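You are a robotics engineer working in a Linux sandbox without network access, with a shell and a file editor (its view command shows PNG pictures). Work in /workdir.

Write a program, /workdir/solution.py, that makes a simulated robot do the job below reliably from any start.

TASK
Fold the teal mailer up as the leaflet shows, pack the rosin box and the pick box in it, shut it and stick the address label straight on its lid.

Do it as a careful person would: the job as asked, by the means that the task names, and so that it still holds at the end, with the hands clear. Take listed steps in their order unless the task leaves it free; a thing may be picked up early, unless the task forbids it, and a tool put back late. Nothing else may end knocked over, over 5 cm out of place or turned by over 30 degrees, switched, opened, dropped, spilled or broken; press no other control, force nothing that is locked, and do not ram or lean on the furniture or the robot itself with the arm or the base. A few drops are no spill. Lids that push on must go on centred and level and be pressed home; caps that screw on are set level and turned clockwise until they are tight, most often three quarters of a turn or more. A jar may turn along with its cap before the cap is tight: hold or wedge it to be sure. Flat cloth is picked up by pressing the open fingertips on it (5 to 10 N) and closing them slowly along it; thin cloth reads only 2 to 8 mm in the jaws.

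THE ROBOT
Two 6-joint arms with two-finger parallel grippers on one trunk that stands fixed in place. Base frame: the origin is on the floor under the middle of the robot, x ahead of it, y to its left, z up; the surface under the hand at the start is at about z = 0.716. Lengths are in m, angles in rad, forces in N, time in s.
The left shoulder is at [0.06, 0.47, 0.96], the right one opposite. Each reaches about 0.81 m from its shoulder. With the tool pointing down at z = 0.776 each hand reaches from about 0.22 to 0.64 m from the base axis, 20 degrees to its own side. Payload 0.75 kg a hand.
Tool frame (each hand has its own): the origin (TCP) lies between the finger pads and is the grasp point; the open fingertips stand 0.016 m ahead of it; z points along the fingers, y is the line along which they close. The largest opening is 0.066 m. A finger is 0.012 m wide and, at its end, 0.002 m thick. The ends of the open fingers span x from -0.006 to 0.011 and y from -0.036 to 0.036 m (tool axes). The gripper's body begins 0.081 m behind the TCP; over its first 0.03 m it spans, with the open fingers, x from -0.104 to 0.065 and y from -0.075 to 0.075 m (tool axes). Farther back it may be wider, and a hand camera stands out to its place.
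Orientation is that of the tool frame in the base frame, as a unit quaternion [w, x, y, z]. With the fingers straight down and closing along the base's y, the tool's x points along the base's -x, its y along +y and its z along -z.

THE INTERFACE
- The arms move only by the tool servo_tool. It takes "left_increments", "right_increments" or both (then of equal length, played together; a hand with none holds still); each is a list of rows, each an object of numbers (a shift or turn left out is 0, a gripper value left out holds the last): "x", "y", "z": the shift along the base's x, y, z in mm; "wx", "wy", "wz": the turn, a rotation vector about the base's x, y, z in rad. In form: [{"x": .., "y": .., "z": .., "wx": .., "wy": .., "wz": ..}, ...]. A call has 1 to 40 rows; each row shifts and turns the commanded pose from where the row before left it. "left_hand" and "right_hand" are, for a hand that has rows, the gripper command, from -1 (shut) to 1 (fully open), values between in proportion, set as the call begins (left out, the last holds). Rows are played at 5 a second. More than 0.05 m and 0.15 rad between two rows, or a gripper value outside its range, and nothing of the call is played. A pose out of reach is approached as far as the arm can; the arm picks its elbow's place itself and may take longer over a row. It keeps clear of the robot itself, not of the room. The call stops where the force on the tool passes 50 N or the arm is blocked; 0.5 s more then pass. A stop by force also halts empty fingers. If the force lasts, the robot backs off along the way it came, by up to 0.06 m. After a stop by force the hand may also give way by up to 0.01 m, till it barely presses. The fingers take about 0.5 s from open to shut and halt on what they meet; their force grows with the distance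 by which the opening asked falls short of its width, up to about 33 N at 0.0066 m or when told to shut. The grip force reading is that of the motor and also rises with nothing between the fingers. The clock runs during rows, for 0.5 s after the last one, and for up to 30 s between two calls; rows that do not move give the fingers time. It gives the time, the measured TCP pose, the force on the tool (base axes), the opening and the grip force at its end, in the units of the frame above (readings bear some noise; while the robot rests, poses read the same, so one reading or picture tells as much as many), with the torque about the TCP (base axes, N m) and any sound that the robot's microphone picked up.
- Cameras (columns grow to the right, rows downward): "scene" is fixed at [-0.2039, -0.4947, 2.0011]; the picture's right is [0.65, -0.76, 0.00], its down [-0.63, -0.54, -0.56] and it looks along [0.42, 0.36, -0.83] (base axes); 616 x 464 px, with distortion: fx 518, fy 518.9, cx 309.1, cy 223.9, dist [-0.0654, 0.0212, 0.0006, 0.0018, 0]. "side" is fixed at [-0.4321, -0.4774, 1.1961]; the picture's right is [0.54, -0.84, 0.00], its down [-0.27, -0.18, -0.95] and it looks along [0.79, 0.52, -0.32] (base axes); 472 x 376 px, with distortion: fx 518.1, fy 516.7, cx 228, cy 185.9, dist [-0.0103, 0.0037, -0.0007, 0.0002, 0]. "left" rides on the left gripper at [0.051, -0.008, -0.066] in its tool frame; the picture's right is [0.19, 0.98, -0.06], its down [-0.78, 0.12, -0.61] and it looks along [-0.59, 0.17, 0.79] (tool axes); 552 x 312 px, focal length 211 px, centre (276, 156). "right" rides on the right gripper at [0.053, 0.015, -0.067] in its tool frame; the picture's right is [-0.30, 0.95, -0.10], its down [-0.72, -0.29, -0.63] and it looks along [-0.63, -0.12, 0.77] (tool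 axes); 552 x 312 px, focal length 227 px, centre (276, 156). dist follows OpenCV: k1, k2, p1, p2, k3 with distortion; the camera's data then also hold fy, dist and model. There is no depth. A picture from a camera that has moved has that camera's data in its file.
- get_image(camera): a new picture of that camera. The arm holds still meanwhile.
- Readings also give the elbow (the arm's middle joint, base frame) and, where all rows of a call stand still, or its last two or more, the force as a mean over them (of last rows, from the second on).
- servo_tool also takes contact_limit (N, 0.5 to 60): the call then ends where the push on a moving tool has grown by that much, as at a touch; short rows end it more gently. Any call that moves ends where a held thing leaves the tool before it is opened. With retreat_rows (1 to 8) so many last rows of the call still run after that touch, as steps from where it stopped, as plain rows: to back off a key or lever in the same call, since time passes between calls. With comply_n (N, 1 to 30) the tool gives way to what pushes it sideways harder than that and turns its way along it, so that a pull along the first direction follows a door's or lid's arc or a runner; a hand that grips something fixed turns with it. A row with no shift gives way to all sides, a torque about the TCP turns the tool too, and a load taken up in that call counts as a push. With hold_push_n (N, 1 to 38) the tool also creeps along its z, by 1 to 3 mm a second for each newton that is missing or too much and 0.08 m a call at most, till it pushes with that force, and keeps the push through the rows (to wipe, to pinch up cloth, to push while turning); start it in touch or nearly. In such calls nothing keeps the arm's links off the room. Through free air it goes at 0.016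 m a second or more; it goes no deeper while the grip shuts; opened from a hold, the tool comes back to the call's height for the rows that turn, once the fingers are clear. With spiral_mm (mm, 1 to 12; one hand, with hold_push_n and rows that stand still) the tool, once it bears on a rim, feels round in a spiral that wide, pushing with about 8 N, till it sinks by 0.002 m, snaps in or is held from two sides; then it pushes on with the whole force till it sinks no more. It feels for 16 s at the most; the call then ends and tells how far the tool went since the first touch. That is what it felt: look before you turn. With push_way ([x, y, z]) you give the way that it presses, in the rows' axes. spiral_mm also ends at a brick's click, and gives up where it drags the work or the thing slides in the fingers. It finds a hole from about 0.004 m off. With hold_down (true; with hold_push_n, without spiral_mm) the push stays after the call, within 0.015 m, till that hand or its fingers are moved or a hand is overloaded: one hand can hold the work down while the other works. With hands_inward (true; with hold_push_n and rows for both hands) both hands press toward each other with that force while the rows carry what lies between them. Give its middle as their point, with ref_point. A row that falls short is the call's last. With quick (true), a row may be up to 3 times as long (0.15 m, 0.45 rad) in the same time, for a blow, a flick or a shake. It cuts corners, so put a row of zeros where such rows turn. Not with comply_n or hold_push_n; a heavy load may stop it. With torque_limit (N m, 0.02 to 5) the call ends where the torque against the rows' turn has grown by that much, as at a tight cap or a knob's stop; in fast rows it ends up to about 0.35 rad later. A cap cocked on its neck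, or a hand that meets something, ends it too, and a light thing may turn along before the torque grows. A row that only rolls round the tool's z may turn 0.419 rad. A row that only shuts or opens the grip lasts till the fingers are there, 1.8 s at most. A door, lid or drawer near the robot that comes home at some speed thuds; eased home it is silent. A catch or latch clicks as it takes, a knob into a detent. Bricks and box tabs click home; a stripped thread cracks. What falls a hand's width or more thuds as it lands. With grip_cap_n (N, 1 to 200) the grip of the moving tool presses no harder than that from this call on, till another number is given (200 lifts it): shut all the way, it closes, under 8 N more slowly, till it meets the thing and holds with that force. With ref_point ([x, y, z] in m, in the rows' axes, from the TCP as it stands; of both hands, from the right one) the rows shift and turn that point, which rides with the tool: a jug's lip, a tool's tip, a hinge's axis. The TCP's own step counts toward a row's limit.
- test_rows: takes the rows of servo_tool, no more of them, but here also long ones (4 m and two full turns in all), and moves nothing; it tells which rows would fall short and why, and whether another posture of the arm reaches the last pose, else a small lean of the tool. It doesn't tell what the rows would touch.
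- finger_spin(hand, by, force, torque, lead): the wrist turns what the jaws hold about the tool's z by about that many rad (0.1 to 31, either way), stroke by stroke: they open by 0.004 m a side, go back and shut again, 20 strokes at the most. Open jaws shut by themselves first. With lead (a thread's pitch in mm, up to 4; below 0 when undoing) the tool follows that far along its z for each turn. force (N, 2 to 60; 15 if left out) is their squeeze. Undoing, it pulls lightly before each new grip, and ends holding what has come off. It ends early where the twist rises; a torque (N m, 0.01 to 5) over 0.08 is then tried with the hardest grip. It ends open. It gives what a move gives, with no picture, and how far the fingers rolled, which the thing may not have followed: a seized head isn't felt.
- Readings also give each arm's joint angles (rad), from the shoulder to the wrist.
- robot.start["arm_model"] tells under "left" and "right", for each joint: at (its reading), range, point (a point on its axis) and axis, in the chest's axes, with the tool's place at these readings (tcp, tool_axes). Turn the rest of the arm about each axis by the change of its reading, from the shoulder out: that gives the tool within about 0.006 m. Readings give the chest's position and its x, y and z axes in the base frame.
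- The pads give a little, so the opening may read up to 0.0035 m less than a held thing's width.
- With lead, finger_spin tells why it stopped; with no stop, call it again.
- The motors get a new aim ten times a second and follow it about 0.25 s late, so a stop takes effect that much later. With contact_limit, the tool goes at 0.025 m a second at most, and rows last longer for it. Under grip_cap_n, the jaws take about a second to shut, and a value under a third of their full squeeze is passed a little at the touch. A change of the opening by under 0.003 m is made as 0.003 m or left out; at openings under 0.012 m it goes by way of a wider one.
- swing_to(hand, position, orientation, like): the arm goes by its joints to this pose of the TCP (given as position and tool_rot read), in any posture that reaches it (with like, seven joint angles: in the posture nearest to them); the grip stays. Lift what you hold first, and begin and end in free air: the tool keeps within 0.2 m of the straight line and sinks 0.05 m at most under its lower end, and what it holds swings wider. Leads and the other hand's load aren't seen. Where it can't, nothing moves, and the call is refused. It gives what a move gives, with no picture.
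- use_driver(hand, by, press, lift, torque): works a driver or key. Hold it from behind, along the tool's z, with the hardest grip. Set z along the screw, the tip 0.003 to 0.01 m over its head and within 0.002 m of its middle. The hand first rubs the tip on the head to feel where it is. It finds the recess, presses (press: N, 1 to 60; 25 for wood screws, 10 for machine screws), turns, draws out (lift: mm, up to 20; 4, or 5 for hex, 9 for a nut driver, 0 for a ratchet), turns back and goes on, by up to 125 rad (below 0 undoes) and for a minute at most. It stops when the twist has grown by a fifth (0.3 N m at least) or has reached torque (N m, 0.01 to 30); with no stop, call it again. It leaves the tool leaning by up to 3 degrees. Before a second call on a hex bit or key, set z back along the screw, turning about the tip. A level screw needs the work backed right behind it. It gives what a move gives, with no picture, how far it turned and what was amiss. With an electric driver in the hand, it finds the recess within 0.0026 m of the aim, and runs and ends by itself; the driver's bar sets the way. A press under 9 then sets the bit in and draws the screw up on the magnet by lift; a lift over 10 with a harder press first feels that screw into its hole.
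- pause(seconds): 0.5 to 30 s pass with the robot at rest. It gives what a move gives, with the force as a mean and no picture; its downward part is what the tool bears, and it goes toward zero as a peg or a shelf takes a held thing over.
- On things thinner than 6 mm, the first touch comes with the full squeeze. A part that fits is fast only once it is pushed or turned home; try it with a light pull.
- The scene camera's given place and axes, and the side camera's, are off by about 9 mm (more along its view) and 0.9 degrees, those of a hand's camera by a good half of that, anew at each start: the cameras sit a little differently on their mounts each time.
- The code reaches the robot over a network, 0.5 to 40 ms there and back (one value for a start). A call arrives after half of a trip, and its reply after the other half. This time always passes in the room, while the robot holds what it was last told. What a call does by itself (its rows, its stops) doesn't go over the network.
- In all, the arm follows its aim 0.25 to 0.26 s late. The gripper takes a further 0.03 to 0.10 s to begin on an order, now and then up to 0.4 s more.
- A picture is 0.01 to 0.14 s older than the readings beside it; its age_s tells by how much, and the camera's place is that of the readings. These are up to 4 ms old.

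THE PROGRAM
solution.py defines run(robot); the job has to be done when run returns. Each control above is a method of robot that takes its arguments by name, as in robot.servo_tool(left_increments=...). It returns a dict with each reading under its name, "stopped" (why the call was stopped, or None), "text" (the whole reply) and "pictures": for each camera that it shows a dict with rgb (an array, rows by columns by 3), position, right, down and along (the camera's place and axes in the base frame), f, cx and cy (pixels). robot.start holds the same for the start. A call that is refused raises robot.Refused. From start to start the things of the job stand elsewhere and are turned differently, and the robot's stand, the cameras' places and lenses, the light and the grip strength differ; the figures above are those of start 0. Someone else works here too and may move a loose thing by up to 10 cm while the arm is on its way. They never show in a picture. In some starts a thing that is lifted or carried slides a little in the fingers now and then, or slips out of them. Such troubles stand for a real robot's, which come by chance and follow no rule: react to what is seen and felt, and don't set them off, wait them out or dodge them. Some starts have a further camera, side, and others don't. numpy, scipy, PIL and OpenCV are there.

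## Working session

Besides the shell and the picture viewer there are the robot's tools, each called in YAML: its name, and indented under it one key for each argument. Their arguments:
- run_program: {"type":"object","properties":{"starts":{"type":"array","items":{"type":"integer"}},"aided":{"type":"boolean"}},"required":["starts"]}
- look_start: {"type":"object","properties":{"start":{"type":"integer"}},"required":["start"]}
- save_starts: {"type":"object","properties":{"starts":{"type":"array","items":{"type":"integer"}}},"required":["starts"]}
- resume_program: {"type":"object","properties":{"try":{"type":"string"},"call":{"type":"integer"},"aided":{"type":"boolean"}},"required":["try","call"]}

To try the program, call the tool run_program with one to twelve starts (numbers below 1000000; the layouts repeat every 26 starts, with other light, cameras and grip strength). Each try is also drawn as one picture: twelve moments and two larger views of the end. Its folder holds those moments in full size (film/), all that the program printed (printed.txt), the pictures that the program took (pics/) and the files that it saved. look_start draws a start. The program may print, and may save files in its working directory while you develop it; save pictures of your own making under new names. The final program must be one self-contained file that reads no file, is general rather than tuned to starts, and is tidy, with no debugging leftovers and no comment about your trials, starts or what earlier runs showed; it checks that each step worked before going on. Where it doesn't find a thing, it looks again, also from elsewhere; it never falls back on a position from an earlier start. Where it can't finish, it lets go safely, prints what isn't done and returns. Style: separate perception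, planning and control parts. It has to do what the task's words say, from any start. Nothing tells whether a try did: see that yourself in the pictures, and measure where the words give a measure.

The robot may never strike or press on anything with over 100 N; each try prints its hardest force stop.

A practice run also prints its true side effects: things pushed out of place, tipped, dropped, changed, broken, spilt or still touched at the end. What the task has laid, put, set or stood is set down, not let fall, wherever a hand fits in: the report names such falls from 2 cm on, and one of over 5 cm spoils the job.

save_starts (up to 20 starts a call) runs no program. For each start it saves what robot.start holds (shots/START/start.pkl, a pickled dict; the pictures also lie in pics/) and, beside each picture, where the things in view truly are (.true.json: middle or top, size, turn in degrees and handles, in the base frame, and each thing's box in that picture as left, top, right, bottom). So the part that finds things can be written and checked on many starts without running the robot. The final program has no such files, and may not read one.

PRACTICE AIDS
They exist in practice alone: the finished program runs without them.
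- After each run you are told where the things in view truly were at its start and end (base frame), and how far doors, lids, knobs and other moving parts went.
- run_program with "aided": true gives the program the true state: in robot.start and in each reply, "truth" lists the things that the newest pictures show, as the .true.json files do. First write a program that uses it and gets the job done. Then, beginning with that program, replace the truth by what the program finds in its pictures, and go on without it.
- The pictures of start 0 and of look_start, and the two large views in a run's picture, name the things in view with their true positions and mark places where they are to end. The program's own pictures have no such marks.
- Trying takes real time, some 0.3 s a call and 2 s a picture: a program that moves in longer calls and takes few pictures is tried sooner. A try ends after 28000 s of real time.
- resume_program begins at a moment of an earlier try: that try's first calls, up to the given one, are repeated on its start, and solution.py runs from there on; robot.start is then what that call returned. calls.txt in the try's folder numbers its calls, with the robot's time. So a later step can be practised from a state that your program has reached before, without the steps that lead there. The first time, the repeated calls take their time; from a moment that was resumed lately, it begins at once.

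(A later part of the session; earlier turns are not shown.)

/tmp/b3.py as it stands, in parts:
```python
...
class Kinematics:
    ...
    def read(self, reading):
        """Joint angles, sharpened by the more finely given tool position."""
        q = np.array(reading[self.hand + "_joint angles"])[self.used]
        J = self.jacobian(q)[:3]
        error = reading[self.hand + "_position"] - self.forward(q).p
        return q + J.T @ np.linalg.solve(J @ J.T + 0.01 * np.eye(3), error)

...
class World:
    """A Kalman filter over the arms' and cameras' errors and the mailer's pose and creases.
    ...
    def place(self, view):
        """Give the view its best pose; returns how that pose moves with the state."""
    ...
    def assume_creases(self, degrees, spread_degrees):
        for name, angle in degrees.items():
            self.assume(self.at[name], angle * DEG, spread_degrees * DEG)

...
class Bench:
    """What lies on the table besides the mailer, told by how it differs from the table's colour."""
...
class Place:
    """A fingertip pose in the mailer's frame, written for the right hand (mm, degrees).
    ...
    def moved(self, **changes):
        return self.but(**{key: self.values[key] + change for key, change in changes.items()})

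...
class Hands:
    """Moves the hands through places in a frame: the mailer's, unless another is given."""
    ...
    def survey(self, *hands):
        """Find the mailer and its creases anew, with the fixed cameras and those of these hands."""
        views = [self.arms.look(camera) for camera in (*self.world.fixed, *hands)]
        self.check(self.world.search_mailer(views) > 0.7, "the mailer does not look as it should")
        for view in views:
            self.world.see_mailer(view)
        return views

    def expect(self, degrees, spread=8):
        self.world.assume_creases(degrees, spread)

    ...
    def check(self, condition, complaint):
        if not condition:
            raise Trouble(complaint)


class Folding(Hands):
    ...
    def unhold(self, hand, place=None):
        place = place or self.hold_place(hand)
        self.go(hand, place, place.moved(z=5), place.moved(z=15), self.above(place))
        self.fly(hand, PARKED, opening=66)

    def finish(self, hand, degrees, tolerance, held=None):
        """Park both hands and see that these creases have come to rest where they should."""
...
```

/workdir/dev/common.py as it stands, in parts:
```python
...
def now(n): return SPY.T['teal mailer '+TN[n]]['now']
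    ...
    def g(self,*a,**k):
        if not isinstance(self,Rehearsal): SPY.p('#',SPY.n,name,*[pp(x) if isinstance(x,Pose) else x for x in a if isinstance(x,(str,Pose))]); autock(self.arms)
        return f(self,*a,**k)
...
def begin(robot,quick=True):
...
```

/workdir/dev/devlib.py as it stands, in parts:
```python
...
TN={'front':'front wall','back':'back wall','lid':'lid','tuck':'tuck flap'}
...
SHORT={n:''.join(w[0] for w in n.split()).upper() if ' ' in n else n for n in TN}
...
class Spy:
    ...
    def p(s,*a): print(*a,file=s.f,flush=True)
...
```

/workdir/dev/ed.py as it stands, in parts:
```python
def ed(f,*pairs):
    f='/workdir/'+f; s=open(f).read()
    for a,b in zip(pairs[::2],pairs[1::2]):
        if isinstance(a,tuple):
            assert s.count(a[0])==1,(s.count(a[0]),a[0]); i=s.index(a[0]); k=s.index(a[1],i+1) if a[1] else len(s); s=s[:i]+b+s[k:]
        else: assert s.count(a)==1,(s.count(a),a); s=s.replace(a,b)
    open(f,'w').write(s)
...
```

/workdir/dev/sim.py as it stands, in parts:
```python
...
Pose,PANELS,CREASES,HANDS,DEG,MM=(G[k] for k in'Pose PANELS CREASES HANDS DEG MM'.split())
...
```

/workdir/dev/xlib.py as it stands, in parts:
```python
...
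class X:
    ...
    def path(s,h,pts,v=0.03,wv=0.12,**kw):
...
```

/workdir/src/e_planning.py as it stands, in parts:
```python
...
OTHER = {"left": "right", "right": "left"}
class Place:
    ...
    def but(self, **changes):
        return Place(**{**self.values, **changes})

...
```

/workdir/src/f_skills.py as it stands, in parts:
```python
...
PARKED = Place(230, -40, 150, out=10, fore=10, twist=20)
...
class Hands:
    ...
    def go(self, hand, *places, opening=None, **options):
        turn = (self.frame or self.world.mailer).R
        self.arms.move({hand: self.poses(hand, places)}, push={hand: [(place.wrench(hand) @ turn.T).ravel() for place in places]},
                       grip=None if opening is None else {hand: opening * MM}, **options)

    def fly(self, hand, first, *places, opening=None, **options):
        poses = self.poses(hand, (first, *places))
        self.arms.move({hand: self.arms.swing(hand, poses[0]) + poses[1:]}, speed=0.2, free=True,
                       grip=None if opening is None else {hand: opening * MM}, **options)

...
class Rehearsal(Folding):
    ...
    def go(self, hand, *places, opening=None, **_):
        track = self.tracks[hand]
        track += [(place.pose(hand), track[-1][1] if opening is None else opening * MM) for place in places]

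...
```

```bash
cd /workdir && for f in dev/common.py dev/devlib.py dev/b.sh dev/s0.sh dev/g.sh dev/f.sh dev/v.sh dev/show.sh dev/ed.py dev/lib.py; do echo "=== $f"; cat $f; done
```

```text
=== dev/common.py
def sync(w,spread=1): w.assume_creases({n:SPY.T['teal mailer '+t]['now'] for n,t in TN.items() if 'teal mailer '+t in SPY.T},spread)
def now(n): return SPY.T['teal mailer '+TN[n]]['now']
def pp(p): return f"{iv(p.p[:2]*1e3)}/{p.yaw/DEG:.0f}" if p else '-'
def traced(cls,name,show=None):
    f=getattr(cls,name)
    def g(self,*a,**k):
        if not isinstance(self,Rehearsal): SPY.p('#',SPY.n,name,*[pp(x) if isinstance(x,Pose) else x for x in a if isinstance(x,(str,Pose))]); autock(self.arms)
        return f(self,*a,**k)
    g.__name__=name; setattr(cls,name,g)
def begin(robot,quick=True):
    global STEPS,plan_stations
    for n in 'raise_back_wall fold_back_wall fold_front_wall fold_ears fold_side lock_side fold_tuck fold_wing shut_lid'.split(): traced(Folding,n)
    for n in 'look_around drag shift take_box put_box pack take_label stick_label press_label'.split(): traced(Job,n)
    STEPS=[(getattr(Folding,s[0].__name__),*s[1:]) for s in STEPS]
    ps,note,search,check=plan_stations,Bench.note,World.search_mailer,Hands.check
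    def plan_stations(*a):
        r=ps(*a)
        if any(s for s,_ in r): SPY.p('  plan',*[h[0].upper()+(pp(s) if s else '') for s,h in r])
        return r
    def _note(self,name,found,least):
        t=SPY.T.get({'feeder':'address label'}.get(name,name)); p=found[1]*LABEL_ON_FEEDER if name=='feeder' else found[1]
        SPY.p('  note',name,f'{found[0]:.2f}',pp(p),*([f"err {iv((p.p-t['centre'])*1e3)}/{wrap(p.yaw/DEG-t['yaw'],90):.0f}"] if t else [])); return note(self,name,found,least)
    def _search(self,views):
        r=search(self,views)
        if r<.85: SPY.p('  search',round(r,2))
        return r
    Bench.note,World.search_mailer=_note,_search
    j=restore() if 'STATE' in globals() else Job(robot)
    SPY.job=j; SPY.world=j.world; return j
def ft(j,h):
    w=j.world; t=w.mailer.inverse()*w.tip(h); o=w.opening[h]/2; SPY.p('   tips',(t([[0,-o,0],[0,o,0]])*1e3).round(1).tolist(),'ff',j.arms.reading[h+'_finger_force'])
=== dev/devlib.py
# ---------------------------------------------------------------- development only
import pickle, base64, zlib, traceback, time
np.set_printoptions(linewidth=200, suppress=True)
TN={'front':'front wall','back':'back wall','lid':'lid','tuck':'tuck flap'}
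for _s in HANDS: TN.update({f'{_s} front ear':f'{_s} front ear',f'{_s} back ear':f'{_s} back ear',f'{_s} outer':f'{_s} outer wall',f'{_s} top':f'{_s} wall top',f'{_s} inner':f'{_s} inner wall',f'{_s} wing':f'{_s} lid wing'})
SHORT={n:''.join(w[0] for w in n.split()).upper() if ' ' in n else n for n in TN}
iv=lambda v:','.join(str(int(round(x))) for x in v)
class Spy:
    def __init__(s,robot):
        s.robot=robot; s.start=robot.start; s.Refused=robot.Refused; s.n=0; s.f=open('log.txt','w'); s.T={}; s.world=None; s.pics=[]; s.take(robot.start); s.goal={}; s.old=[]; s.wid={}
    def p(s,*a): print(*a,file=s.f,flush=True)
    def take(s,r):
        for t in r.get('truth') or []: s.T[t['name']]=t
        s.fresh={t['name'] for t in r.get('truth') or []}
    def state(s):
        m=s.T.get('teal mailer')
        if not m: return ''
        return ' '.join(f"{SHORT[n]}={s.T['teal mailer '+t]['now']:.0f}"+('' if 'teal mailer '+t in s.fresh else '?') for n,t in TN.items() if abs(s.T.get('teal mailer '+t,{}).get('now',0))>0.6)+f" M{','.join(str(round(v*1e3)) for v in m['centre'])}/{m['yaw']:.0f}"+(f"/tilt{m['tilt']}" if m['tilt'] else '')+('' if 'teal mailer' in s.fresh else '?')+''.join(f" {k[0].upper()}{iv(np.array(t['centre'])*1e3)}/{t['yaw']:.0f}"+(f"/t{t['tilt']:.0f}" if t.get('tilt') else '') for k,t in s.T.items() if k in('rosin box','pick box','address label'))
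    def servo_tool(s,**kw):
        r=s.robot.servo_tool(**kw); s.n+=1; s.take(r); s.last=kw; s.r=r
        return r
    def after(s):
        r=s.r; w=s.world; o=f'{s.n} '
        for h in HANDS:
            if h+'_increments' in s.last:
                t=w.mailer.inverse()*w.tip(h); o+=f"{h[0].upper()} {iv(t.p*1e3)} "
                e=w.mailer.R.T@(w.tip(h).p-s.goal[h].p)*1e3 if h in s.goal else np.zeros(3); F=w.mailer.R.T@r[h+'_contact_force']
                o+=(f"e{iv(e)} " if np.linalg.norm(e)>2 else '')+(f"F{iv(F)} " if np.linalg.norm(F)>15 else '')+(f"w{r[h+'_width']*1e3:.1f} " if abs(r[h+'_width']-s.wid.get(h,9))>4e-4 else ''); s.wid[h]=r[h+'_width']
        ex=[l for l in r['text'].split('\n') if not l.startswith(('left_','right_','t:','chest','stops so')) and 'allow' not in l]
        st=s.state().split(); old=getattr(s,'old',[]); s.old=st; s.p(' '.join(o.split()).replace('[ ','[').replace(' ]',']').replace('. ',' ').replace('.]',']'),'|',*[v for v in st if v.rstrip('?') not in [o.rstrip('?') for o in old]],*[e[:130] for e in ex if len(e)>2])
    def get_image(s,camera):
        r=s.robot.get_image(camera=camera); s.n+=1; s.take(r); s.lastpic=r['pictures'][camera]
        if s.world is not None: s.pics.append(dict(n=s.n,camera=camera,data={**r['pictures'][camera],'rgb':cv2.imencode('.png',r['pictures'][camera]['rgb'])[1]},world=pickle.dumps(freeze(s.world)),truth=dict(s.T)))
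        return r
    def __getattr__(s,k):
        def f(**kw):
            r=getattr(s.robot,k)(**kw); s.n+=1; s.take(r); s.p(s.n,k,[l for l in r['text'].split('\n') if not l.startswith(('left_','right_','t:','chest'))]); return r
        return f
def freeze(o):
    if isinstance(o,Spy): return ('@spy',)
    if type(o).__name__ in globals() and isinstance(globals()[type(o).__name__],type) and hasattr(o,'__dict__'): return ('@',type(o).__name__,id(o),{k:freeze(v) for k,v in o.__dict__.items()})
    if isinstance(o,dict): return {k:freeze(v) for k,v in o.items() if k not in('pictures',)}
    if isinstance(o,list): return [freeze(v) for v in o]
    return o
def thaw(o,spy=None,memo=None):
    memo={} if memo is None else memo
    if isinstance(o,tuple) and len(o) and isinstance(o[0],str) and o[0]=='@spy': return spy
    if isinstance(o,tuple) and len(o) and isinstance(o[0],str) and o[0]=='@':
        if o[2] not in memo:
            c=globals()[o[1]]; x=memo[o[2]]=c.__new__(c); x.__dict__.update({k:thaw(v,spy,memo) for k,v in o[3].items()})
        return memo[o[2]]
    if isinstance(o,dict): return {k:thaw(v,spy,memo) for k,v in o.items()}
    if isinstance(o,list): return [thaw(v,spy,memo) for v in o]
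    return o
def overlay(world,view,raw=None):
    im=np.ascontiguousarray((view.rgb if raw is None else raw)[:,:,::-1]).astype('u1'); im=cv2.resize(im,None,fx=2,fy=2,interpolation=cv2.INTER_CUBIC); world.place(view)
    poses=panel_poses(world.mailer,world.creases)
    for n,pn in PANELS.items():
        P=poses[n](pn.outline)
        for a,b in zip(P,np.roll(P,-1,0)):
            Q=a+np.linspace(0,1,max(2,int(np.linalg.norm(b-a)/0.004)))[:,None]*(b-a)
            for u in view.project(Q[view.shows(Q,0)]): cv2.circle(im,tuple((u*2+.5).round().astype(int).tolist()),1,(255,255,255),-1)
    if hasattr(view,'matches'):
        for u,n,o,f in zip(*view.matches[:4]): cv2.circle(im,tuple(((u+n*o*f)*2+.5).round().astype(int).tolist()),2,(0,255,0) if f and abs(o)<1.2 else (0,0,255),-1)
    return im[::-1,::-1] if view.camera in HANDS else im
def instrument(spy):
    call,move,see=Arms._call,Arms.move,World.see_mailer
    def _call(self,**kw):
        r=call(self,**kw); spy.world=self.world; spy.after(); return r
    def _move(self,paths,*a,**kw):
        autock(self)
        spy.goal={h:p if isinstance(p,Pose) else list(p)[-1] for h,p in paths.items()}; return move(self,paths,*a,**kw)
    def _see(self,view,*a,**kw):
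        t0={h:self.mailer.inverse()(self.tip(h).p) for h in HANDS}; r=see(self,view,*a,**kw)
        m=spy.T.get('teal mailer'); tr=lambda n:spy.T.get('teal mailer '+TN[n],{}).get('now',0)
        if view.camera in HANDS or r[1]<.5: spy.p('  see',view.camera[:2],r[0],round(r[1],2),*([f"err {iv((self.mailer.p-m['centre'])[:2]*1e3)}/{self.mailer.yaw/DEG-m['yaw']:.1f}"] if m else [pp(self.mailer)]),*[f'{SHORT[n]}{v/DEG-tr(n):+.0f}' for n,v in self.creases.items() if abs(v/DEG-tr(n))>(12 if n[-3:] in('ear','top','ner') else 4)])
        return r
    jp=Arms.joint_path
    def _jp(self,hand,*a,**kw):
        q=jp(self,hand,*a,**kw)
        if q is not None and (q[:,4].min()<.25 or self.world.arms[hand].slack(q)<.06): spy.p('   tight',hand,'j5',q[:,4].min().round(2),'slack',self.world.arms[hand].slack(q).round(2))
        return q
    Arms.joint_path=_jp; grip=Arms.grip
    def _grip(self,*a,**kw): autock(self); return grip(self,*a,**kw)
    Arms._call,Arms.move,World.see_mailer,Arms.grip=_call,_move,_see,_grip
def checkpoint(name,obj):
    open(f'ck_{name}.txt','w').write(f'{SPY.n}\n'+base64.b64encode(zlib.compress(pickle.dumps((SPY.n,SPY.T,freeze(obj))))).decode()); SPY.p('CHECKPOINT',name,SPY.n)
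CK={}
def autock(a):
    SPY.a=a; CK[SPY.n]=base64.b64encode(zlib.compress(pickle.dumps((SPY.n,SPY.T,freeze(getattr(SPY,'job',None) if 'job' in SPY.__dict__ else a))),1)).decode()
def restore():
    SPY.n,T,o=pickle.loads(zlib.decompress(base64.b64decode(STATE))); SPY.T={**T,**SPY.T}; return thaw(o,SPY)
def snap(*cams):
    for c in cams:
        im=SPY.get_image(camera=c)['pictures'][c]['rgb'][:,:,::-1]; cv2.imwrite(f's{SPY.n:03d}_{c}.jpg',im[::-1,::-1] if c in HANDS else im,[1,95])
    SPY.p(SPY.n,'snap',*cams,'|',SPY.state())
def run(robot):
    global SPY
    SPY=Spy(robot); instrument(SPY)
    try: main(SPY)
    except Exception as e:
        tb=traceback.extract_tb(e.__traceback__)[2:]; SPY.p('EXC',repr(e),'>'.join(t.name for t in tb)); SPY.p('  ',*[t.line[:150] for t in tb if t.name not in('go','fly','_move','move','_rows','settle','reach')][-1:])
        t=e.__traceback__
        while t.tb_next: t=t.tb_next
        q=t.tb_frame.f_locals.get('path')
        if isinstance(q,np.ndarray): SPY.p('  q',q.min(0).round(2),q.max(0).round(2))
    finally:
        pickle.dump(SPY.pics,open('pics.pkl','wb'))
        if 'a' in SPY.__dict__: autock(SPY.a)
        pickle.dump(CK,open('ck.pkl','wb'))
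=== dev/b.sh
#!/bin/bash
# b.sh "python statements using j" [run dir, call] : build solution.py for the robot
cd /workdir; (cat src/*.py dev/devlib.py dev/common.py; echo "def main(robot):"; echo "    j=begin(robot); $1") > solution.py
if [ -n "$3" ]; then python3 -c "
import pickle;c=pickle.load(open('$2/ck.pkl','rb'))
assert $3 in c,sorted(c)
print('\nSTATE=%r'%c[$3])" >> solution.py; elif [ -n "$2" ]; then echo "STATE='$(tail -1 $2)'" >> solution.py; fi; python3 -m py_compile solution.py
=== dev/s0.sh
#!/bin/bash
# s0.sh start "python statements using j" outname [sim options] : my stand-in, the start's own layout
cd /workdir; export OMP_NUM_THREADS=1 OPENBLAS_NUM_THREADS=1; S=$1; C="$2"; O=/tmp/$3; shift 3
(cat src/*.py dev/devlib.py dev/common.py; echo "def main(robot):"; echo "    j=begin(robot,False); $C") > $O.py
python3 dev/sim.py $S src=$O.py out=$O err=1 "$@" ; cut -c1-${CUT:-200} $O/log.txt | tail -${TAIL:-200}
=== dev/g.sh
#!/bin/bash
# the telling lines of a log
grep -E "^#|plan|note|EXC|search|LIMIT|STOP|!|stand|stopped|reach|^   [a-z]" "$1/log.txt" | grep -v "held thing\|tight" | cut -c1-${CUT:-170} | tail -${TAIL:-100}
=== dev/f.sh
#!/bin/bash
# drop log lines that tell nothing
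sed -z 's/\n      F/ F/g' | grep -v '|$' | grep -vE '\| \{(R:RO|L:LO|R:floor|L:floor)[0-9]*\}$' | grep -v pause
=== dev/v.sh
#!/bin/bash
cd /workdir; O=/tmp/$1; K=$2; shift 2; python3 dev/sim.py ${ST:-13} src=$O.py out=$O show=$K "$@"
=== dev/show.sh
#!/bin/bash
# show.sh [cols] [scale] : log and montage of the snaps of the last run
cd /workdir; python3 -c "import cv2,numpy;cv2.imwrite(\"v/a.png\",numpy.zeros((8,8),\"u1\"))"; D=${3:-$(ls -d runs/* | tail -1)}; echo $D; cut -c1-260 $D/log.txt
ls $D/s[0-9]*.jpg >/dev/null 2>&1 && python3 dev/mont.py v/a.png ${1:-3} ${2:-0.8} $D/s[0-9]*.jpg
=== dev/ed.py
def ed(f,*pairs):
    f='/workdir/'+f; s=open(f).read()
    for a,b in zip(pairs[::2],pairs[1::2]):
        if isinstance(a,tuple):
            assert s.count(a[0])==1,(s.count(a[0]),a[0]); i=s.index(a[0]); k=s.index(a[1],i+1) if a[1] else len(s); s=s[:i]+b+s[k:]
        else: assert s.count(a)==1,(s.count(a),a); s=s.replace(a,b)
    open(f,'w').write(s)
S='src/f_skills.py'; J,P,C,PL,M='src/g_job.py','src/c_perception.py','src/d_control.py','src/e_planning.py','src/b_models.py'
import sys; exec(sys.stdin.read())
=== dev/lib.py
import glob,pickle,sys,json,os
src=''.join(open(f).read() for f in sorted(glob.glob('/workdir/src/*.py')))+open('/workdir/dev/devlib.py').read()
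exec(compile(src,'all','exec'),globals())
def load_pics(d):
    P=pickle.load(open(f'/workdir/{d}/pics.pkl' if d[0]!='/' else d+'/pics.pkl','rb'))
    for p in P:
        if p['data']['rgb'].ndim<3: p['data']['rgb']=cv2.imdecode(p['data']['rgb'],1)
        p['world']=thaw(pickle.loads(p['world']))
    return P
def load_ck(d,n=None):
    c=pickle.load(open(f'/workdir/{d}/ck.pkl','rb')); n,T,o=pickle.loads(zlib.decompress(base64.b64decode(c[max(c) if n is None else n]))); return T,thaw(o)
def views_of(d):
    P=load_pics(d); T,j=load_ck(d); W=j.world; out=[]
    for p in P:
        v=View(p['camera'],p['data']); w=p['world']; s=W.state.copy()
        for h in HANDS: s[W.at[h,'drift']]=0
        w.state=s; w.place(v); v.n=p['n']; out.append(v)
    return out,W,T
S12=(0,2,3,5,6,7,13,15,16,19,23,25)
```

```bash
cd /workdir && ls /tmp/a3 /tmp/a6 /tmp/b3 /tmp/b6 2>&1 | head -30; cut -c1-200 /tmp/b6/log.txt | tail -60
```

```text
/tmp/a3:
ck.pkl
film.pkl
log.txt
pics.pkl
saves.pkl

/tmp/a6:
ck.pkl
film.pkl
log.txt
pics.pkl
saves.pkl

/tmp/b3:
ck.pkl
film.pkl
log.txt
pics.pkl
saves.pkl

/tmp/b6:
ck.pkl
film.pkl
log.txt
pics.pkl
saves.pkl
  plan L340,-100/-82 R R400,-120/-82 L R370,0/-90 L R R R L355,0/-82 L
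# 79 drag 374,-116/-85
80 L -135,0,39 w0.0 | M290,-133,719/-85 R320,410,729/-31 P286,329,728/-173 A273,-479,794/-59
81 R 134,1,41 w0.0 |
82 L -135,0,11 R 135,0,11 |
83 L -141,78,2 e2,-8,1 F-12,-14,12 R 128,77,2 e1,-10,1 F4,-16,16 | RT=1 M361,-121,719/-86 {L:LO6 R:RO9}
84 L -134,-1,105 e1,-1,3 R 135,0,103 | M361,-120,719/-86 {L:LO4 R:RO6}
85 L -230,-40,150 w66.0 |
86 R 230,-40,149 w66.0 |
  see le 295 0.98 err -1,1/0.0
  see ri 270 0.96 err -1,1/0.1
# 90 drag 340,-100/-82
91 L -135,0,39 w0.0 |
92 R 135,0,40 w0.0 |
93 L -134,1,14 e1,1,3 R 135,0,11 |
94 L -156,-29,2 R 116,-9,2 e3,0,0 F10,-5,12 | M343,-104,719/-83 {L:LO9 R:RO6}
95 L -135,0,104 e0,0,2 R 136,1,103 e1,1,1 | {L:LO3 R:RO5}
96 L -230,-40,150 w66.0 |
97 R 230,-40,149 w66.0 |
  see le 278 0.98 err -1,1/0.0
  see ri 257 0.97 err -1,1/0.1
  plan L R R400,-120/-82 L R370,0/-90 L R R R L355,0/-82 L
# 101 raise_back_wall left
102 L -107,84,28 e-1,-1,-3 |
  see le 83 0.78 err 0,0/0.0
106 L -107,84,5 F-17,-10,4 |
107 L -106,84,5 F-13,-7,2 |
108 L -106,84,1 F1,1,20 | {L:LO17}
   tight left j5 1.23 slack 0.05
   tight left j5 1.23 slack 0.05
109 L -105,85,1 e1,0,2 F-23,-16,23 | M343,-104,720/-83 {L:LO19 L:table18}
   tight left j5 1.26 slack 0.05
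   tight left j5 1.26 slack 0.05
110 L -106,85,0 F19,12,9 | M343,-104,719/-83 {L:LO13 L:table24}
111 L -105,84,0 F17,10,9 w61.4 | {L:LBE9 L:LO14}
112 L -106,81,13 e0,4,0 F14,8,12 w60.2 | back=24 LBE=5 {L:LBE6 L:LO17}
113 L -105,79,77 e1,0,4 w66.0 | back=6 LT=1 M343,-104,726/-83/tilt7 {L:LO11}
114 L -107,92,42 F-17,-12,3 w54.0 | M343,-104,726/-83/tilt6
115 R 40,-16,12 w60.0 | M342,-104,720/-83/tilt1
116 R 40,-16,5 F4,-4,32 | M342,-104,719/-83 {R:floor12}
  see le 156 0.95 err 0,0/0.0
120 L -107,93,5 F-15,-11,4 | {R:floor12}
121 L -104,26,47 e1,0,2 | back=7 LBE=6 M342,-103,719/-83 {L:LBE6 L:LW0 L:table16 R:floor14}
122 pause ['']
123 L -176,32,123 | {R:floor13}
124 L -230,-40,150 w66.0 | {R:floor13}
125 R 45,-15,104 | back=6 M342,-103,720/-83 {R:floor12}
126 R 230,-40,149 w66.0 |
  see le 273 0.96 err 0,1/0.1
  see ri 258 0.96 err 0,1/0.0
EXC Trouble('the back crease is at 6 degrees') fold>g>raise_back_wall>finish>check
   raise Trouble(complaint)
```

```bash
cd /workdir && grep -n "show\|eyes\|zoom\|aim" dev/sim.py | cut -c1-260
```

```text
64:        s.off={h:rng.normal(size=6)*[.01,.015,.015,.02,.02,.02]*OPT['err'] for h in HANDS}; s.set=np.zeros(len(CREASES)); s.lock=set(); s.aim={}; s.cmd={}; s.cap={h:33 for h in HANDS}; s.want={h:.033 for h in HANDS}; s.n=0; s.film={}; s.saves={}
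67:            q=s.k[h].read(st); s.cam[h]=s.k[h].forward(q).inverse()*s.cam[h]; s.aim[h]=q+s.sag(h,q); s.cmd[h]=s.k[h].forward(s.aim[h])
84:    KEEP='set lock aim cmd cap want n'.split()
112:        d=s.d; was=dict(s.aim); n=max(1,round(T/.04)); said=''
115:                if h in goal: s.aim[h]=was[h]+(goal[h]-was[h])*(j+1)/n; u=s.aim[h]-s.sg[h]+s.off[h]-s.k[h].rest; pl=np.array([0,.0114,.004,0,0,0]); d.ctrl[7*i:7*i+6]=np.clip(d.ctrl[7*i:7*i+6],u-pl,u+pl)
133:                k=s.k[h]; c=s.cmd[h].nudged(t); q=k.inverse(c,s.aim[h]); o=s.d.qpos[s.qa[h]+6]/MM
136:                elif np.any(q<k.limits[:,0]) or np.any(q>k.limits[:,1]) or abs(q-s.aim[h]).max()>.7: text+=f'\nLIMIT out of reach {h} {q.round(2)}'
142:                for h in rows: s.aim[h]=s.q(h)+s.sg[h]; s.cmd[h]=s.k[h].forward(s.aim[h])
143:                s.play({h:s.aim[h] for h in rows},.1,touch)
179:    if 'show' in OPT:
181:        for key in OPT['show'].split(','):
183:            for eye in eval(OPT.get('eyes','[(3,-5,3),(6,0,.7)]')):
184:                c=M.p+[0,0,.06]+np.array(eval(OPT.get('aim','0,0,0')))*MM@M.R.T; z=-G['unit'](G['rotation']([0,0,M.yaw])@np.array(eye,float)); x=G['unit'](np.cross(z,[0,0,1])); im=sim.render(Pose(c-z*1.5,np.c_[x,np.cross(z,x),z]),1350*float(OPT.get('zoom',
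```

```bash
cd /workdir && sed -n 175,192p dev/sim.py | cut -c1-330; ST=6 dev/v.sh b6 120,121.2,121.4,121.6,121.8,121.10 "eyes=[(-6,1,1)]" zoom=3 aim=-100,110,-40 2>&1 | tail -3
```

```text
        if camera not in s.cam: raise s.Refused(camera)
        s.save(); s.n+=1; return dict(pictures={camera:s.picture(camera)},truth=s.truth())
if __name__=='__main__':
    t0=time.time(); sim=Sim(sys.argv[1])
    if 'show' in OPT:
        film=pickle.load(open(OPT['out']+'/film.pkl','rb')); out=[]
        for key in OPT['show'].split(','):
            n,i=(key.split('.')+['99'])[:2]; sim.d.qpos[:]=film.get((int(n),int(i)),film[int(n),99]); mujoco.mj_forward(sim.m,sim.d); M=sim.body('floor'); col=[]
            for eye in eval(OPT.get('eyes','[(3,-5,3),(6,0,.7)]')):
                c=M.p+[0,0,.06]+np.array(eval(OPT.get('aim','0,0,0')))*MM@M.R.T; z=-G['unit'](G['rotation']([0,0,M.yaw])@np.array(eye,float)); x=G['unit'](np.cross(z,[0,0,1])); im=sim.render(Pose(c-z*1.5,np.c_[x,np.cross(z,x),z]),1350*float(OPT.get('zoom',1)),170,140,340,260,('deck','L.arm1','R.arm1','L.arm2','R.arm2','label fee
                cv2.putText(im,key,(2,14),0,.5,(0,0,255),1); col.append(im)
            out.append(np.vstack(col))
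        cv2.imwrite('/workdir/v/a.png',np.hstack(out)); sys.exit()
    if OPT['resume']:
        sim.load(pickle.load(open(OPT['resume']+'/saves.pkl','rb'))[OPT['call']]); G['STATE']=pickle.load(open(OPT['resume']+'/ck.pkl','rb'))[OPT['call']]
    os.makedirs(OPT['out'],exist_ok=True); os.chdir(OPT['out']); [os.remove(g) for g in glob.glob('*.jpg')]
    G['run'](sim); sim.save(); pickle.dump(sim.saves,open('saves.pkl','wb')); pickle.dump(sim.film,open('film.pkl','wb'))
    print(f'sim {sim.d.time:.0f}s real {time.time()-t0:.0f}s calls {sim.n} END',G['SPY'].state())
```

View /workdir/v/a.png

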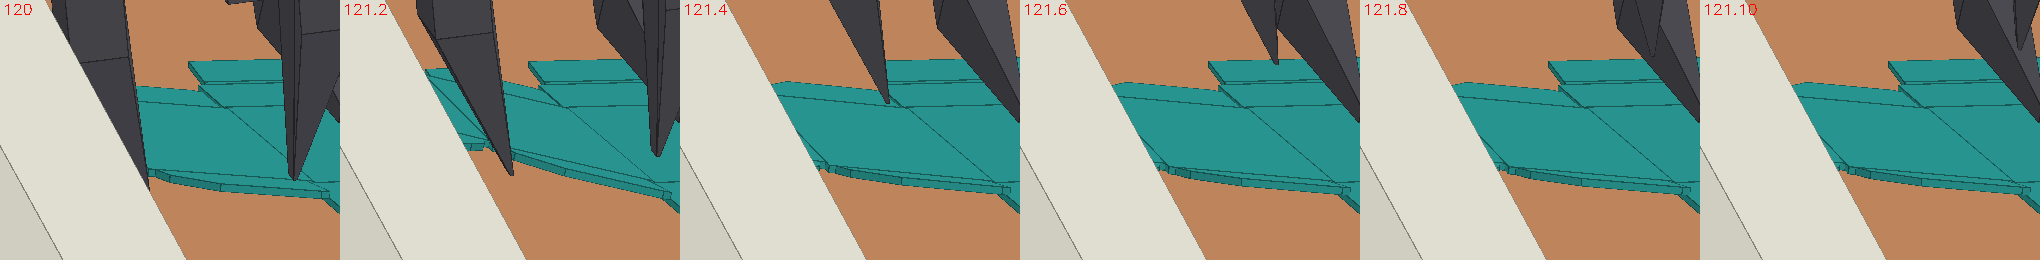

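```bash
cd /workdir && python3 dev/ed.py <<'EOF'
ed(S,
'''        path = [hook.but(z=-1.5, press=6), hook.but(y=106, z=-1.5, press=4)]
''','''        path = [hook.but(z=-1, press=3), hook.but(y=110, z=-1, forward=2.5), hook.but(y=110, z=0, forward=2.5)]
''',
'''hook.but(x=105, y=47 + reach, z=height, fore=fore, out=np.interp(angle, (15, 60), (5, 22))))''',
'''hook.but(x=105, y=51 + reach, z=height, fore=fore, out=np.interp(angle, (15, 60), (5, 22)), forward=2.5))''',
'''        self.go(hand, *[place.moved(y=5, z=4) for place in path[:4:-1]], path[5].moved(x=8, y=5, z=35),
                path[5].moved(x=70, y=-25, z=75))
''','''        back = [place.moved(y=1, z=4).but(forward=0) for place in path[:-5:-1]]
        self.go(hand, *back, back[-1].moved(x=8, z=31), back[-1].moved(x=70, y=-30, z=71))
''',
'''        path = [hook.but(y=-121, z=-1.5, out=5, press=6), hook.but(y=-109, z=-1.5, out=5, press=4)]
''','''        path = [hook.but(y=-121, z=-1, out=5, press=3), hook.but(y=-109, z=-1, out=5, forward=-1.5)]
''',
'''                                 aside=-33 if angle < 70 else -22))''','''                                 aside=-33 if angle < 70 else -22, forward=-1 if angle < 70 else 0))''',
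('''    def finish(self''','''    def pinch_up'''),
'''    def finish(self, hand, degrees, tolerance, held=None, watch=PARKED):
        """Let go and see that these creases have come to rest where they should."""
        self.fly(hand, watch, opening=66)
        self.unhold(OTHER[hand], held)
        self.expect(degrees, 20)
        self.survey(*HANDS)
        if watch is not PARKED:
            self.fly(hand, PARKED)
        for crease, angle in degrees.items():
            self.check(abs(self.angle(crease) - angle) < tolerance, f"the {crease} crease is at {self.angle(crease):.0f} degrees")

''',
'''self.finish(hand, {"front": 90}, 12)''','''self.finish(hand, {"front": 90}, 12, watch=Place(165, 10, 130, out=10, twist=-40))''')
EOF
python3 - <<'EOF'
s=open('/workdir/dev/common.py').read()
s=s.replace("""    Bench.note,World.search_mailer=_note,_search
""","""    survey=Hands.survey
    def _survey(self,*h):
        r=survey(self,*h)
        if SYNC and 'teal mailer' in SPY.T:
            bad={n:now(n) for n,t in TN.items() if 'teal mailer '+t in SPY.T and abs(now(n)-self.angle(n))>(25 if n[-3:] in('ear','top','ner') else 8)}
            if bad: SPY.p('  SYNC',*[f'{SHORT[n]} {self.angle(n):.0f}->{v:.0f}' for n,v in bad.items()]); self.world.assume_creases(bad,3)
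        return r
    Bench.note,World.search_mailer,Hands.survey=_note,_search,_survey
""").replace("def begin(","SYNC=True\ndef begin(")
open('/workdir/dev/common.py','w').write(s)
s=open('/workdir/dev/g.sh').read().replace('|note|','|note|SYNC|')
open('/workdir/dev/g.sh','w').write(s)
EOF
for n in 3 6; do (dev/s0.sh $n "j.fold(0,7);[j.pack(n) for n in BOX_SEATS];j.fold(7,11);j.take_label()" b$n resume=/tmp/a$n call=79 | grep "^sim" ) & done; wait; dev/g.sh /tmp/b3; dev/g.sh /tmp/b6
```

```text
sim 310s real 42s calls 180 END front=11 back=92 lid=1 LFE=1 LBE=-9 LT=2 LW=-5 RFE=1 RBE=-9 RT=2 RW=5 M367,-124,719/-90 R320,410,729/-31 P286,329,728/-173 A273,-479,794/-59
sim 420s real 66s calls 249 END front=88 back=90 LFE=90 LBE=90 LO=91 LT=90 LI=91 LW=-4 RFE=94 RBE=96 RO=4 RT=2 RW=5 M381,-38,730/-90/tilt4 R301,314,733/-124 P459,313,732/140 A272,-466,798/-111
  plan L385,-20/-90 R L L R L R R R L R
# 79 drag 385,-20/-90
# 90 raise_back_wall left
109 L -105,32,47 e0,3,2 | back=84 lid=-2 LBE=28 LW=-5 RBE=-5 RW=-1 M378,-37,724/-90 {!R.rail:RBE1 !R.rail:RW1 L:LBE7 L:LW1 L:table13 R:floor13}
111 L -175,32,123 | back=47 lid=1 LBE=9 {!R.rail:RW0 L:LBE3 R:floor15}
# 118 fold_back_wall right
# 135 fold_front_wall right
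# 165 fold_ears left
174 L -68,55,34 e-1,-4,-3 | back=77 LBE=129 LO=-4 LT=1 RO=4 M380,-37,731/-90/tilt4 {!L.cam:LI0 L:LBE3 R:RO16}
181 L -72,-52,35 e-5,7,-2 | front=77 LFE=121 LO=-5 RFE=-8 RO=4 M379,-37,733/-90/tilt5 {!L.cam:LI0 L:LFE3 R:RO18}
# 191 fold_ears right
200 R 67,55,36 e0,-4,-1 | back=78 LO=4 RBE=131 RO=-3 RT=1 M380,-36,732/-90/tilt5 {!R.cam:RI0 L:LO19 R:RBE3}
207 R 70,-53,37 e3,6,0 | front=76 LO=5 RFE=124 RO=-2 M381,-36,733/-90/tilt5 {!R.cam:RI3 L:LO19 R:RFE3}
# 217 fold_side left
# 242 lock_side left
245 L -85,-1,30 e2,1,4 F-19,-11,8 w42.1 | LT=57 LI=100 {!L.cam:lid0 L:LI3 L:LO5 R:RO15}
246 L -89,-1,31 e3,1,5 F19,11,-3 w33.4 | back=90 LT=55 LI=110 {!L.cam:lid0 L:LI3 L:LO6 L:LT2 R:RO14}
248 L -90,-1,43 e5,1,17 w14.8 | LFE=90 LBE=90 LO=91 LT=88 LI=93 RO=3 M381,-38,730/-90/tilt3 click FORCE STOP {L:LI30 L:LO36 L:LT0 R:RO13}
249 R 145,0,4 | LT=90 LI=91 RO=4 M381,-38,730/-90/tilt4 FORCE STOP {L:LI32 L:LO37 R:RO37}
EXC Trouble('a move was cut short') fold>g>fold_side>g>lock_side>go>_move>move
   self.go(hand, squeezing(lean, max(opening, 21), depth), opening=opening)
  plan L340,-100/-82 R R400,-120/-82 L R370,0/-90 L R R R L355,0/-82 L
# 79 drag 374,-116/-85
# 90 drag 340,-100/-82
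  plan R R R400,-120/-82 L R370,0/-90 L R R R L355,0/-82 L
# 101 raise_back_wall right
121 R 106,32,46 e1,2,2 | back=83 lid=-2 LBE=-7 LW=-3 RBE=29 RW=-4 M340,-106,719/-83 {!L.rail:LBE1 !L.rail:LW1 L:floor15 R:RBE6 R:RW1 R:table25}
  plan R R370,-120/-90 L R370,0/-90 L R R R L355,0/-82 L
# 130 fold_back_wall right
  plan R370,-120/-90 L R370,0/-90 L R R R L355,0/-82 L
# 147 drag 370,-120/-90
148 L -135,0,40 w0.0 | {!L.cam:LW0}
149 R 135,0,41 w0.0 | {!L.cam:LW0}
151 L -116,39,2 e-1,-7,1 F-16,-14,13 R 152,15,2 e-1,-2,0 F0,-10,12 | back=92 lid=2 LW=-6 M362,-122,719/-88 {!L.wrist:LW1 !R.wrist:RW2 L:LO7 R:RO6}
152 L -134,1,105 e1,1,3 R 134,0,103 | lid=1 M364,-121,719/-89 {!L.wrist:LW0 L:LO5 R:RO4}
153 L -230,-40,150 w66.0 | {!L.rail:tuck0}
  plan R370,-120/-90 L R370,0/-90 L R R R L355,0/-82 L
# 158 drag 370,-120/-90
159 L -135,0,40 w0.0 | LW=-5 {!L.cam:LW0}
160 R 135,0,41 w0.0 | LBE=-9 {!L.cam:LW0}
162 L -135,2,2 e0,-7,1 F-13,-15,12 R 135,1,2 F4,-11,12 | RW=5 M365,-123,719/-89 {!R.wrist:RW0 L:LO5 R:RO4}
163 L -133,-2,105 e2,-2,3 R 134,0,103 | M366,-124,719/-89 {!L.cam:LW0 L:LO4 R:RO3}
  plan R L R370,0/-90 L R R R L355,0/-82 L
# 169 fold_front_wall right
179 R 100,-84,6 e1,-8,-7 w59.9 | front=11 M367,-125,719/-90 FORCE STOP {R:RFE8 R:RO30}
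EXC Trouble('a move was cut short') fold>g>fold_front_wall>pinch_up>go>_move>move
   self.go(hand, *[leaning(angle, opening, 20) for angle in (0, 4, 10, 16, 22)])
```

```bash
cd /workdir && grep -h -i "stopped" runs/*/log.txt | grep -v "held thing" | cut -c1-330 | tail -12; grep -h -i -A2 "stopped in row" runs/*/printed.txt | head -8 | cut -c1-500; sed -n 108,160p dev/sim.py | cut -c1-260
```

```text
53 R [209.8 2. 23.2] e[31.8 2. -6.4] F[4. -2. 7.] w65.7 |  M[332, 13, 727] -101 stops so far: 6, the hardest at 62 N stopped in row 5 (right hand): the force on the tool passed its limit at 62 N (the readings are from after the stop); the commanded pose is now the measured one
78 R 126,198,83 e1,20,54 | M381,37,727/-94 stopped in row 6 (right hand): the force on the tool passed its limit at 50 N (the readings are from after the stop); the commande
80 R 126,198,84 e1,20,56 | M381,36,727/-94 stopped in row 3 (right hand): the force on the tool passed its limit at 55 N (the readings are from after the stop); the commande
82 R 125,198,84 e-42,103,-57 | M381,36,727/-94 stopped in row 3 (right hand): the force on the tool passed its limit at 55 N (the readings are from after the stop); the commande
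86 R 128,180,112 e62,20,70 w0.0 | stopped in row 15 (right hand): the arm was blocked (hand on something outside); the commanded pose is now the measured one
80 L -121,-64,104 e-22,20,72 w65.7 | stopped in row 9 (left hand): the arm was blocked (arm near the robot's body); the commanded pose is now the measured one
132 R 112,80,80 e45,21,43 w47.9 | stopped in row 7 (right hand): the force on the tool passed its limit at 50 N (the readings are from after the stop); the commande
157 L -68,28,63 e-3,8,-5 w13.9 R -113,-19,35 e-23,-13,22 | LT=91 LI=69 M369,67,727/-107 stopped in row 3 (right hand): the force on the tool passed its limit at 50 N (the readings are from after the stop); the commande
172 L -80,0,62 e14,3,37 w16.5 | LFE=94 LBE=94 LO=90 LT=93 RT=1 M380,38,727/-94 stopped in row 2 (left hand): the force on the tool passed its limit at 59 N (the readings are from after the stop); the commanded
39 L -112,75,3 e18,-68,1 R 55,63,3 e27,-55,1 | M317,-42,731/-81 stopped in row 11 (right hand): the force on the tool passed its limit at 52 N (the readings are from after the stop); the command
46 L -122,125,0 e-18,6,2 R 123,124,0 e19,5,1 | stopped in row 5 (left hand): the force on the tool passed its limit at 52 N (the readings are from after the stop); the commanded
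122 L -117,-44,21 e-50,15,-16 w48.1 | LFE=27 LO=-8 LT=5 LI=2 RT=2 M395,-10,736/-91/tilt2 stopped in row 5 (left hand): the force on the tool passed its limit at 52 N (the readings are from after the stop); the commanded
            if side not in s.lock and sg*end[0]>.0845 and end[2]<.011 and q[ix].sum()>4.4: s.lock.add(side); said+='\nclick'
            if side in s.lock: s.m.qpos_spring[s.cq[ix]]=np.pi/2; s.m.jnt_stiffness[s.cj[ix]]=1
        return said
    def play(s,goal,T,touch):
        d=s.d; was=dict(s.aim); n=max(1,round(T/.04)); said=''
        for j in range(n):
            for i,h in enumerate(HANDS):
                if h in goal: s.aim[h]=was[h]+(goal[h]-was[h])*(j+1)/n; u=s.aim[h]-s.sg[h]+s.off[h]-s.k[h].rest; pl=np.array([0,.0114,.004,0,0,0]); d.ctrl[7*i:7*i+6]=np.clip(d.ctrl[7*i:7*i+6],u-pl,u+pl)
                d.ctrl[7*i+6]+=np.clip(s.want[h]-d.ctrl[7*i+6],-.003,.003); s.want[h]=d.ctrl[7*i+6] if s.cap[h]<30 and d.actuator_force[7*i+6]<-1.9*s.cap[h] and abs(d.actuator_velocity[7*i+6])<.002 and s.want[h]<0 and not d.ctrl.__setitem__(7*i+6,d.qpos[s.qa[h
            mujoco.mj_step(s.m,d,20); said+=s.creases(.04); F=np.zeros(6); tot={}
            for c,g in enumerate(d.contact.geom):
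                a,b=sorted(s.names[i] for i in g)
                if a[1]=='.' or 'label' in a+b or 'deck' in(a,b) or 'stand' in(a,b): mujoco.mj_contactForce(s.m,d,c,F); tot[a,b]=tot.get((a,b),0)+F[0]
            for k,v in tot.items(): touch[k]=max(v,touch.get(k,0))
        return said
    def servo_tool(s,**kw):
        s.save(); s.n+=1; rows={h:kw[h+'_increments'] for h in HANDS if h+'_increments' in kw}; text=''; touch={}; stopped=None; s.sg={}; assert len({len(r) for r in rows.values()})==1
        for h in rows:
            assert 1<=len(rows[h])<=40
            if h+'_hand' in kw: s.want[h]=(kw[h+'_hand']+1)*.0165-(.0033 if kw[h+'_hand']==-1 else 0)
            if 'grip_cap_n' in kw: s.cap[h]=min(33,kw['grip_cap_n'])
        for i in range(len(rows[h])):
            goal={}
            for h in rows:
                t=np.array([rows[h][i].get(k,0) for k in('x','y','z','wx','wy','wz')])*[1e-3,1e-3,1e-3,1,1,1]; assert np.linalg.norm(t[:3])<=.05 and np.linalg.norm(t[3:])<=.15
                k=s.k[h]; c=s.cmd[h].nudged(t); q=k.inverse(c,s.aim[h]); o=s.d.qpos[s.qa[h]+6]/MM
                P=(c*G['TIP'])(np.array([(x,y,z) for x in(-20,20) for y,z in((75,-90),(-75,-90),(75,-112),(-75,-112),(o+26,-58),(-o-26,-58))]+[(63,0,-90),(-115,25,-112),(-115,-25,-112),(-115,0,-149)])*MM)
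                if q is None: text+=f'\nLIMIT out of reach {h} stretched'
                elif np.any(q<k.limits[:,0]) or np.any(q>k.limits[:,1]) or abs(q-s.aim[h]).max()>.7: text+=f'\nLIMIT out of reach {h} {q.round(2)}'
                elif np.any((P[:,0]<.178)&(P[:,2]<.825)): text+=f'\nLIMIT out of reach {h} deck'
                else: goal[h]=q; s.cmd[h]=c; s.sg[h]=s.sag(h,q)
            text+=s.play(goal,.2,touch); s.film[s.n,i]=s.d.qpos.copy()
            if any(np.linalg.norm(s.force(h))>50 and max([v for k,v in touch.items() if k[0][:2]==h[0].upper()+'.'],default=0)>30 for h in rows):
                stopped='force'; text+='\nFORCE STOP'
                for h in rows: s.aim[h]=s.q(h)+s.sg[h]; s.cmd[h]=s.k[h].forward(s.aim[h])
                s.play({h:s.aim[h] for h in rows},.1,touch)
            if 'LIMIT' in text or stopped: break
        text+=s.play({},.5,touch); s.film[s.n,99]=s.d.qpos.copy(); sh=lambda n:G['SHORT'].get(n,n); by={}
        for (a,b),v in touch.items():
            if v>.05: a=a[0] if a[1:3]=='.f' else '!'+a; by[a,b]=max(v,by.get((a,b),0))
        return s.read(text+'\n{'+' '.join(f'{sh(a)}:{sh(b)}{v:.0f}' for (a,b),v in sorted(by.items()))+'}',stopped)
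    def pause(s,seconds): s.save(); s.n+=1; return s.read(s.play({},seconds,{}))
    def render(s,pose,fo,cx,cy,w,h,skip=(),lines=False):
        im=np.full((h,w,3),(150,140,120),'f4'); zb=np.zeros((h,w),'f4'); light=np.array([-.3,.4,.87]); d=s.d
        for g,P,n in s.faces:
            if s.names[g] in skip: continue
            R=d.geom_xmat[g].reshape(3,3); nw=R@n; Q=(P@R.T+d.geom_xpos[g]-pose.p)@pose.R; nc=nw@pose.R; off=Q[0]@nc
            if off>-1e-6 or Q[:,2].max()<.012: continue
            if Q[:,2].min()<.01:
                o=[]
                for a,b in zip(Q,np.roll(Q,-1,0)):
                    if a[2]>=.01: o.append(a)
                    if (a[2]>=.01)!=(b[2]>=.01): o.append(a+(b-a)*(.01-a[2])/(b[2]-a[2]))
```

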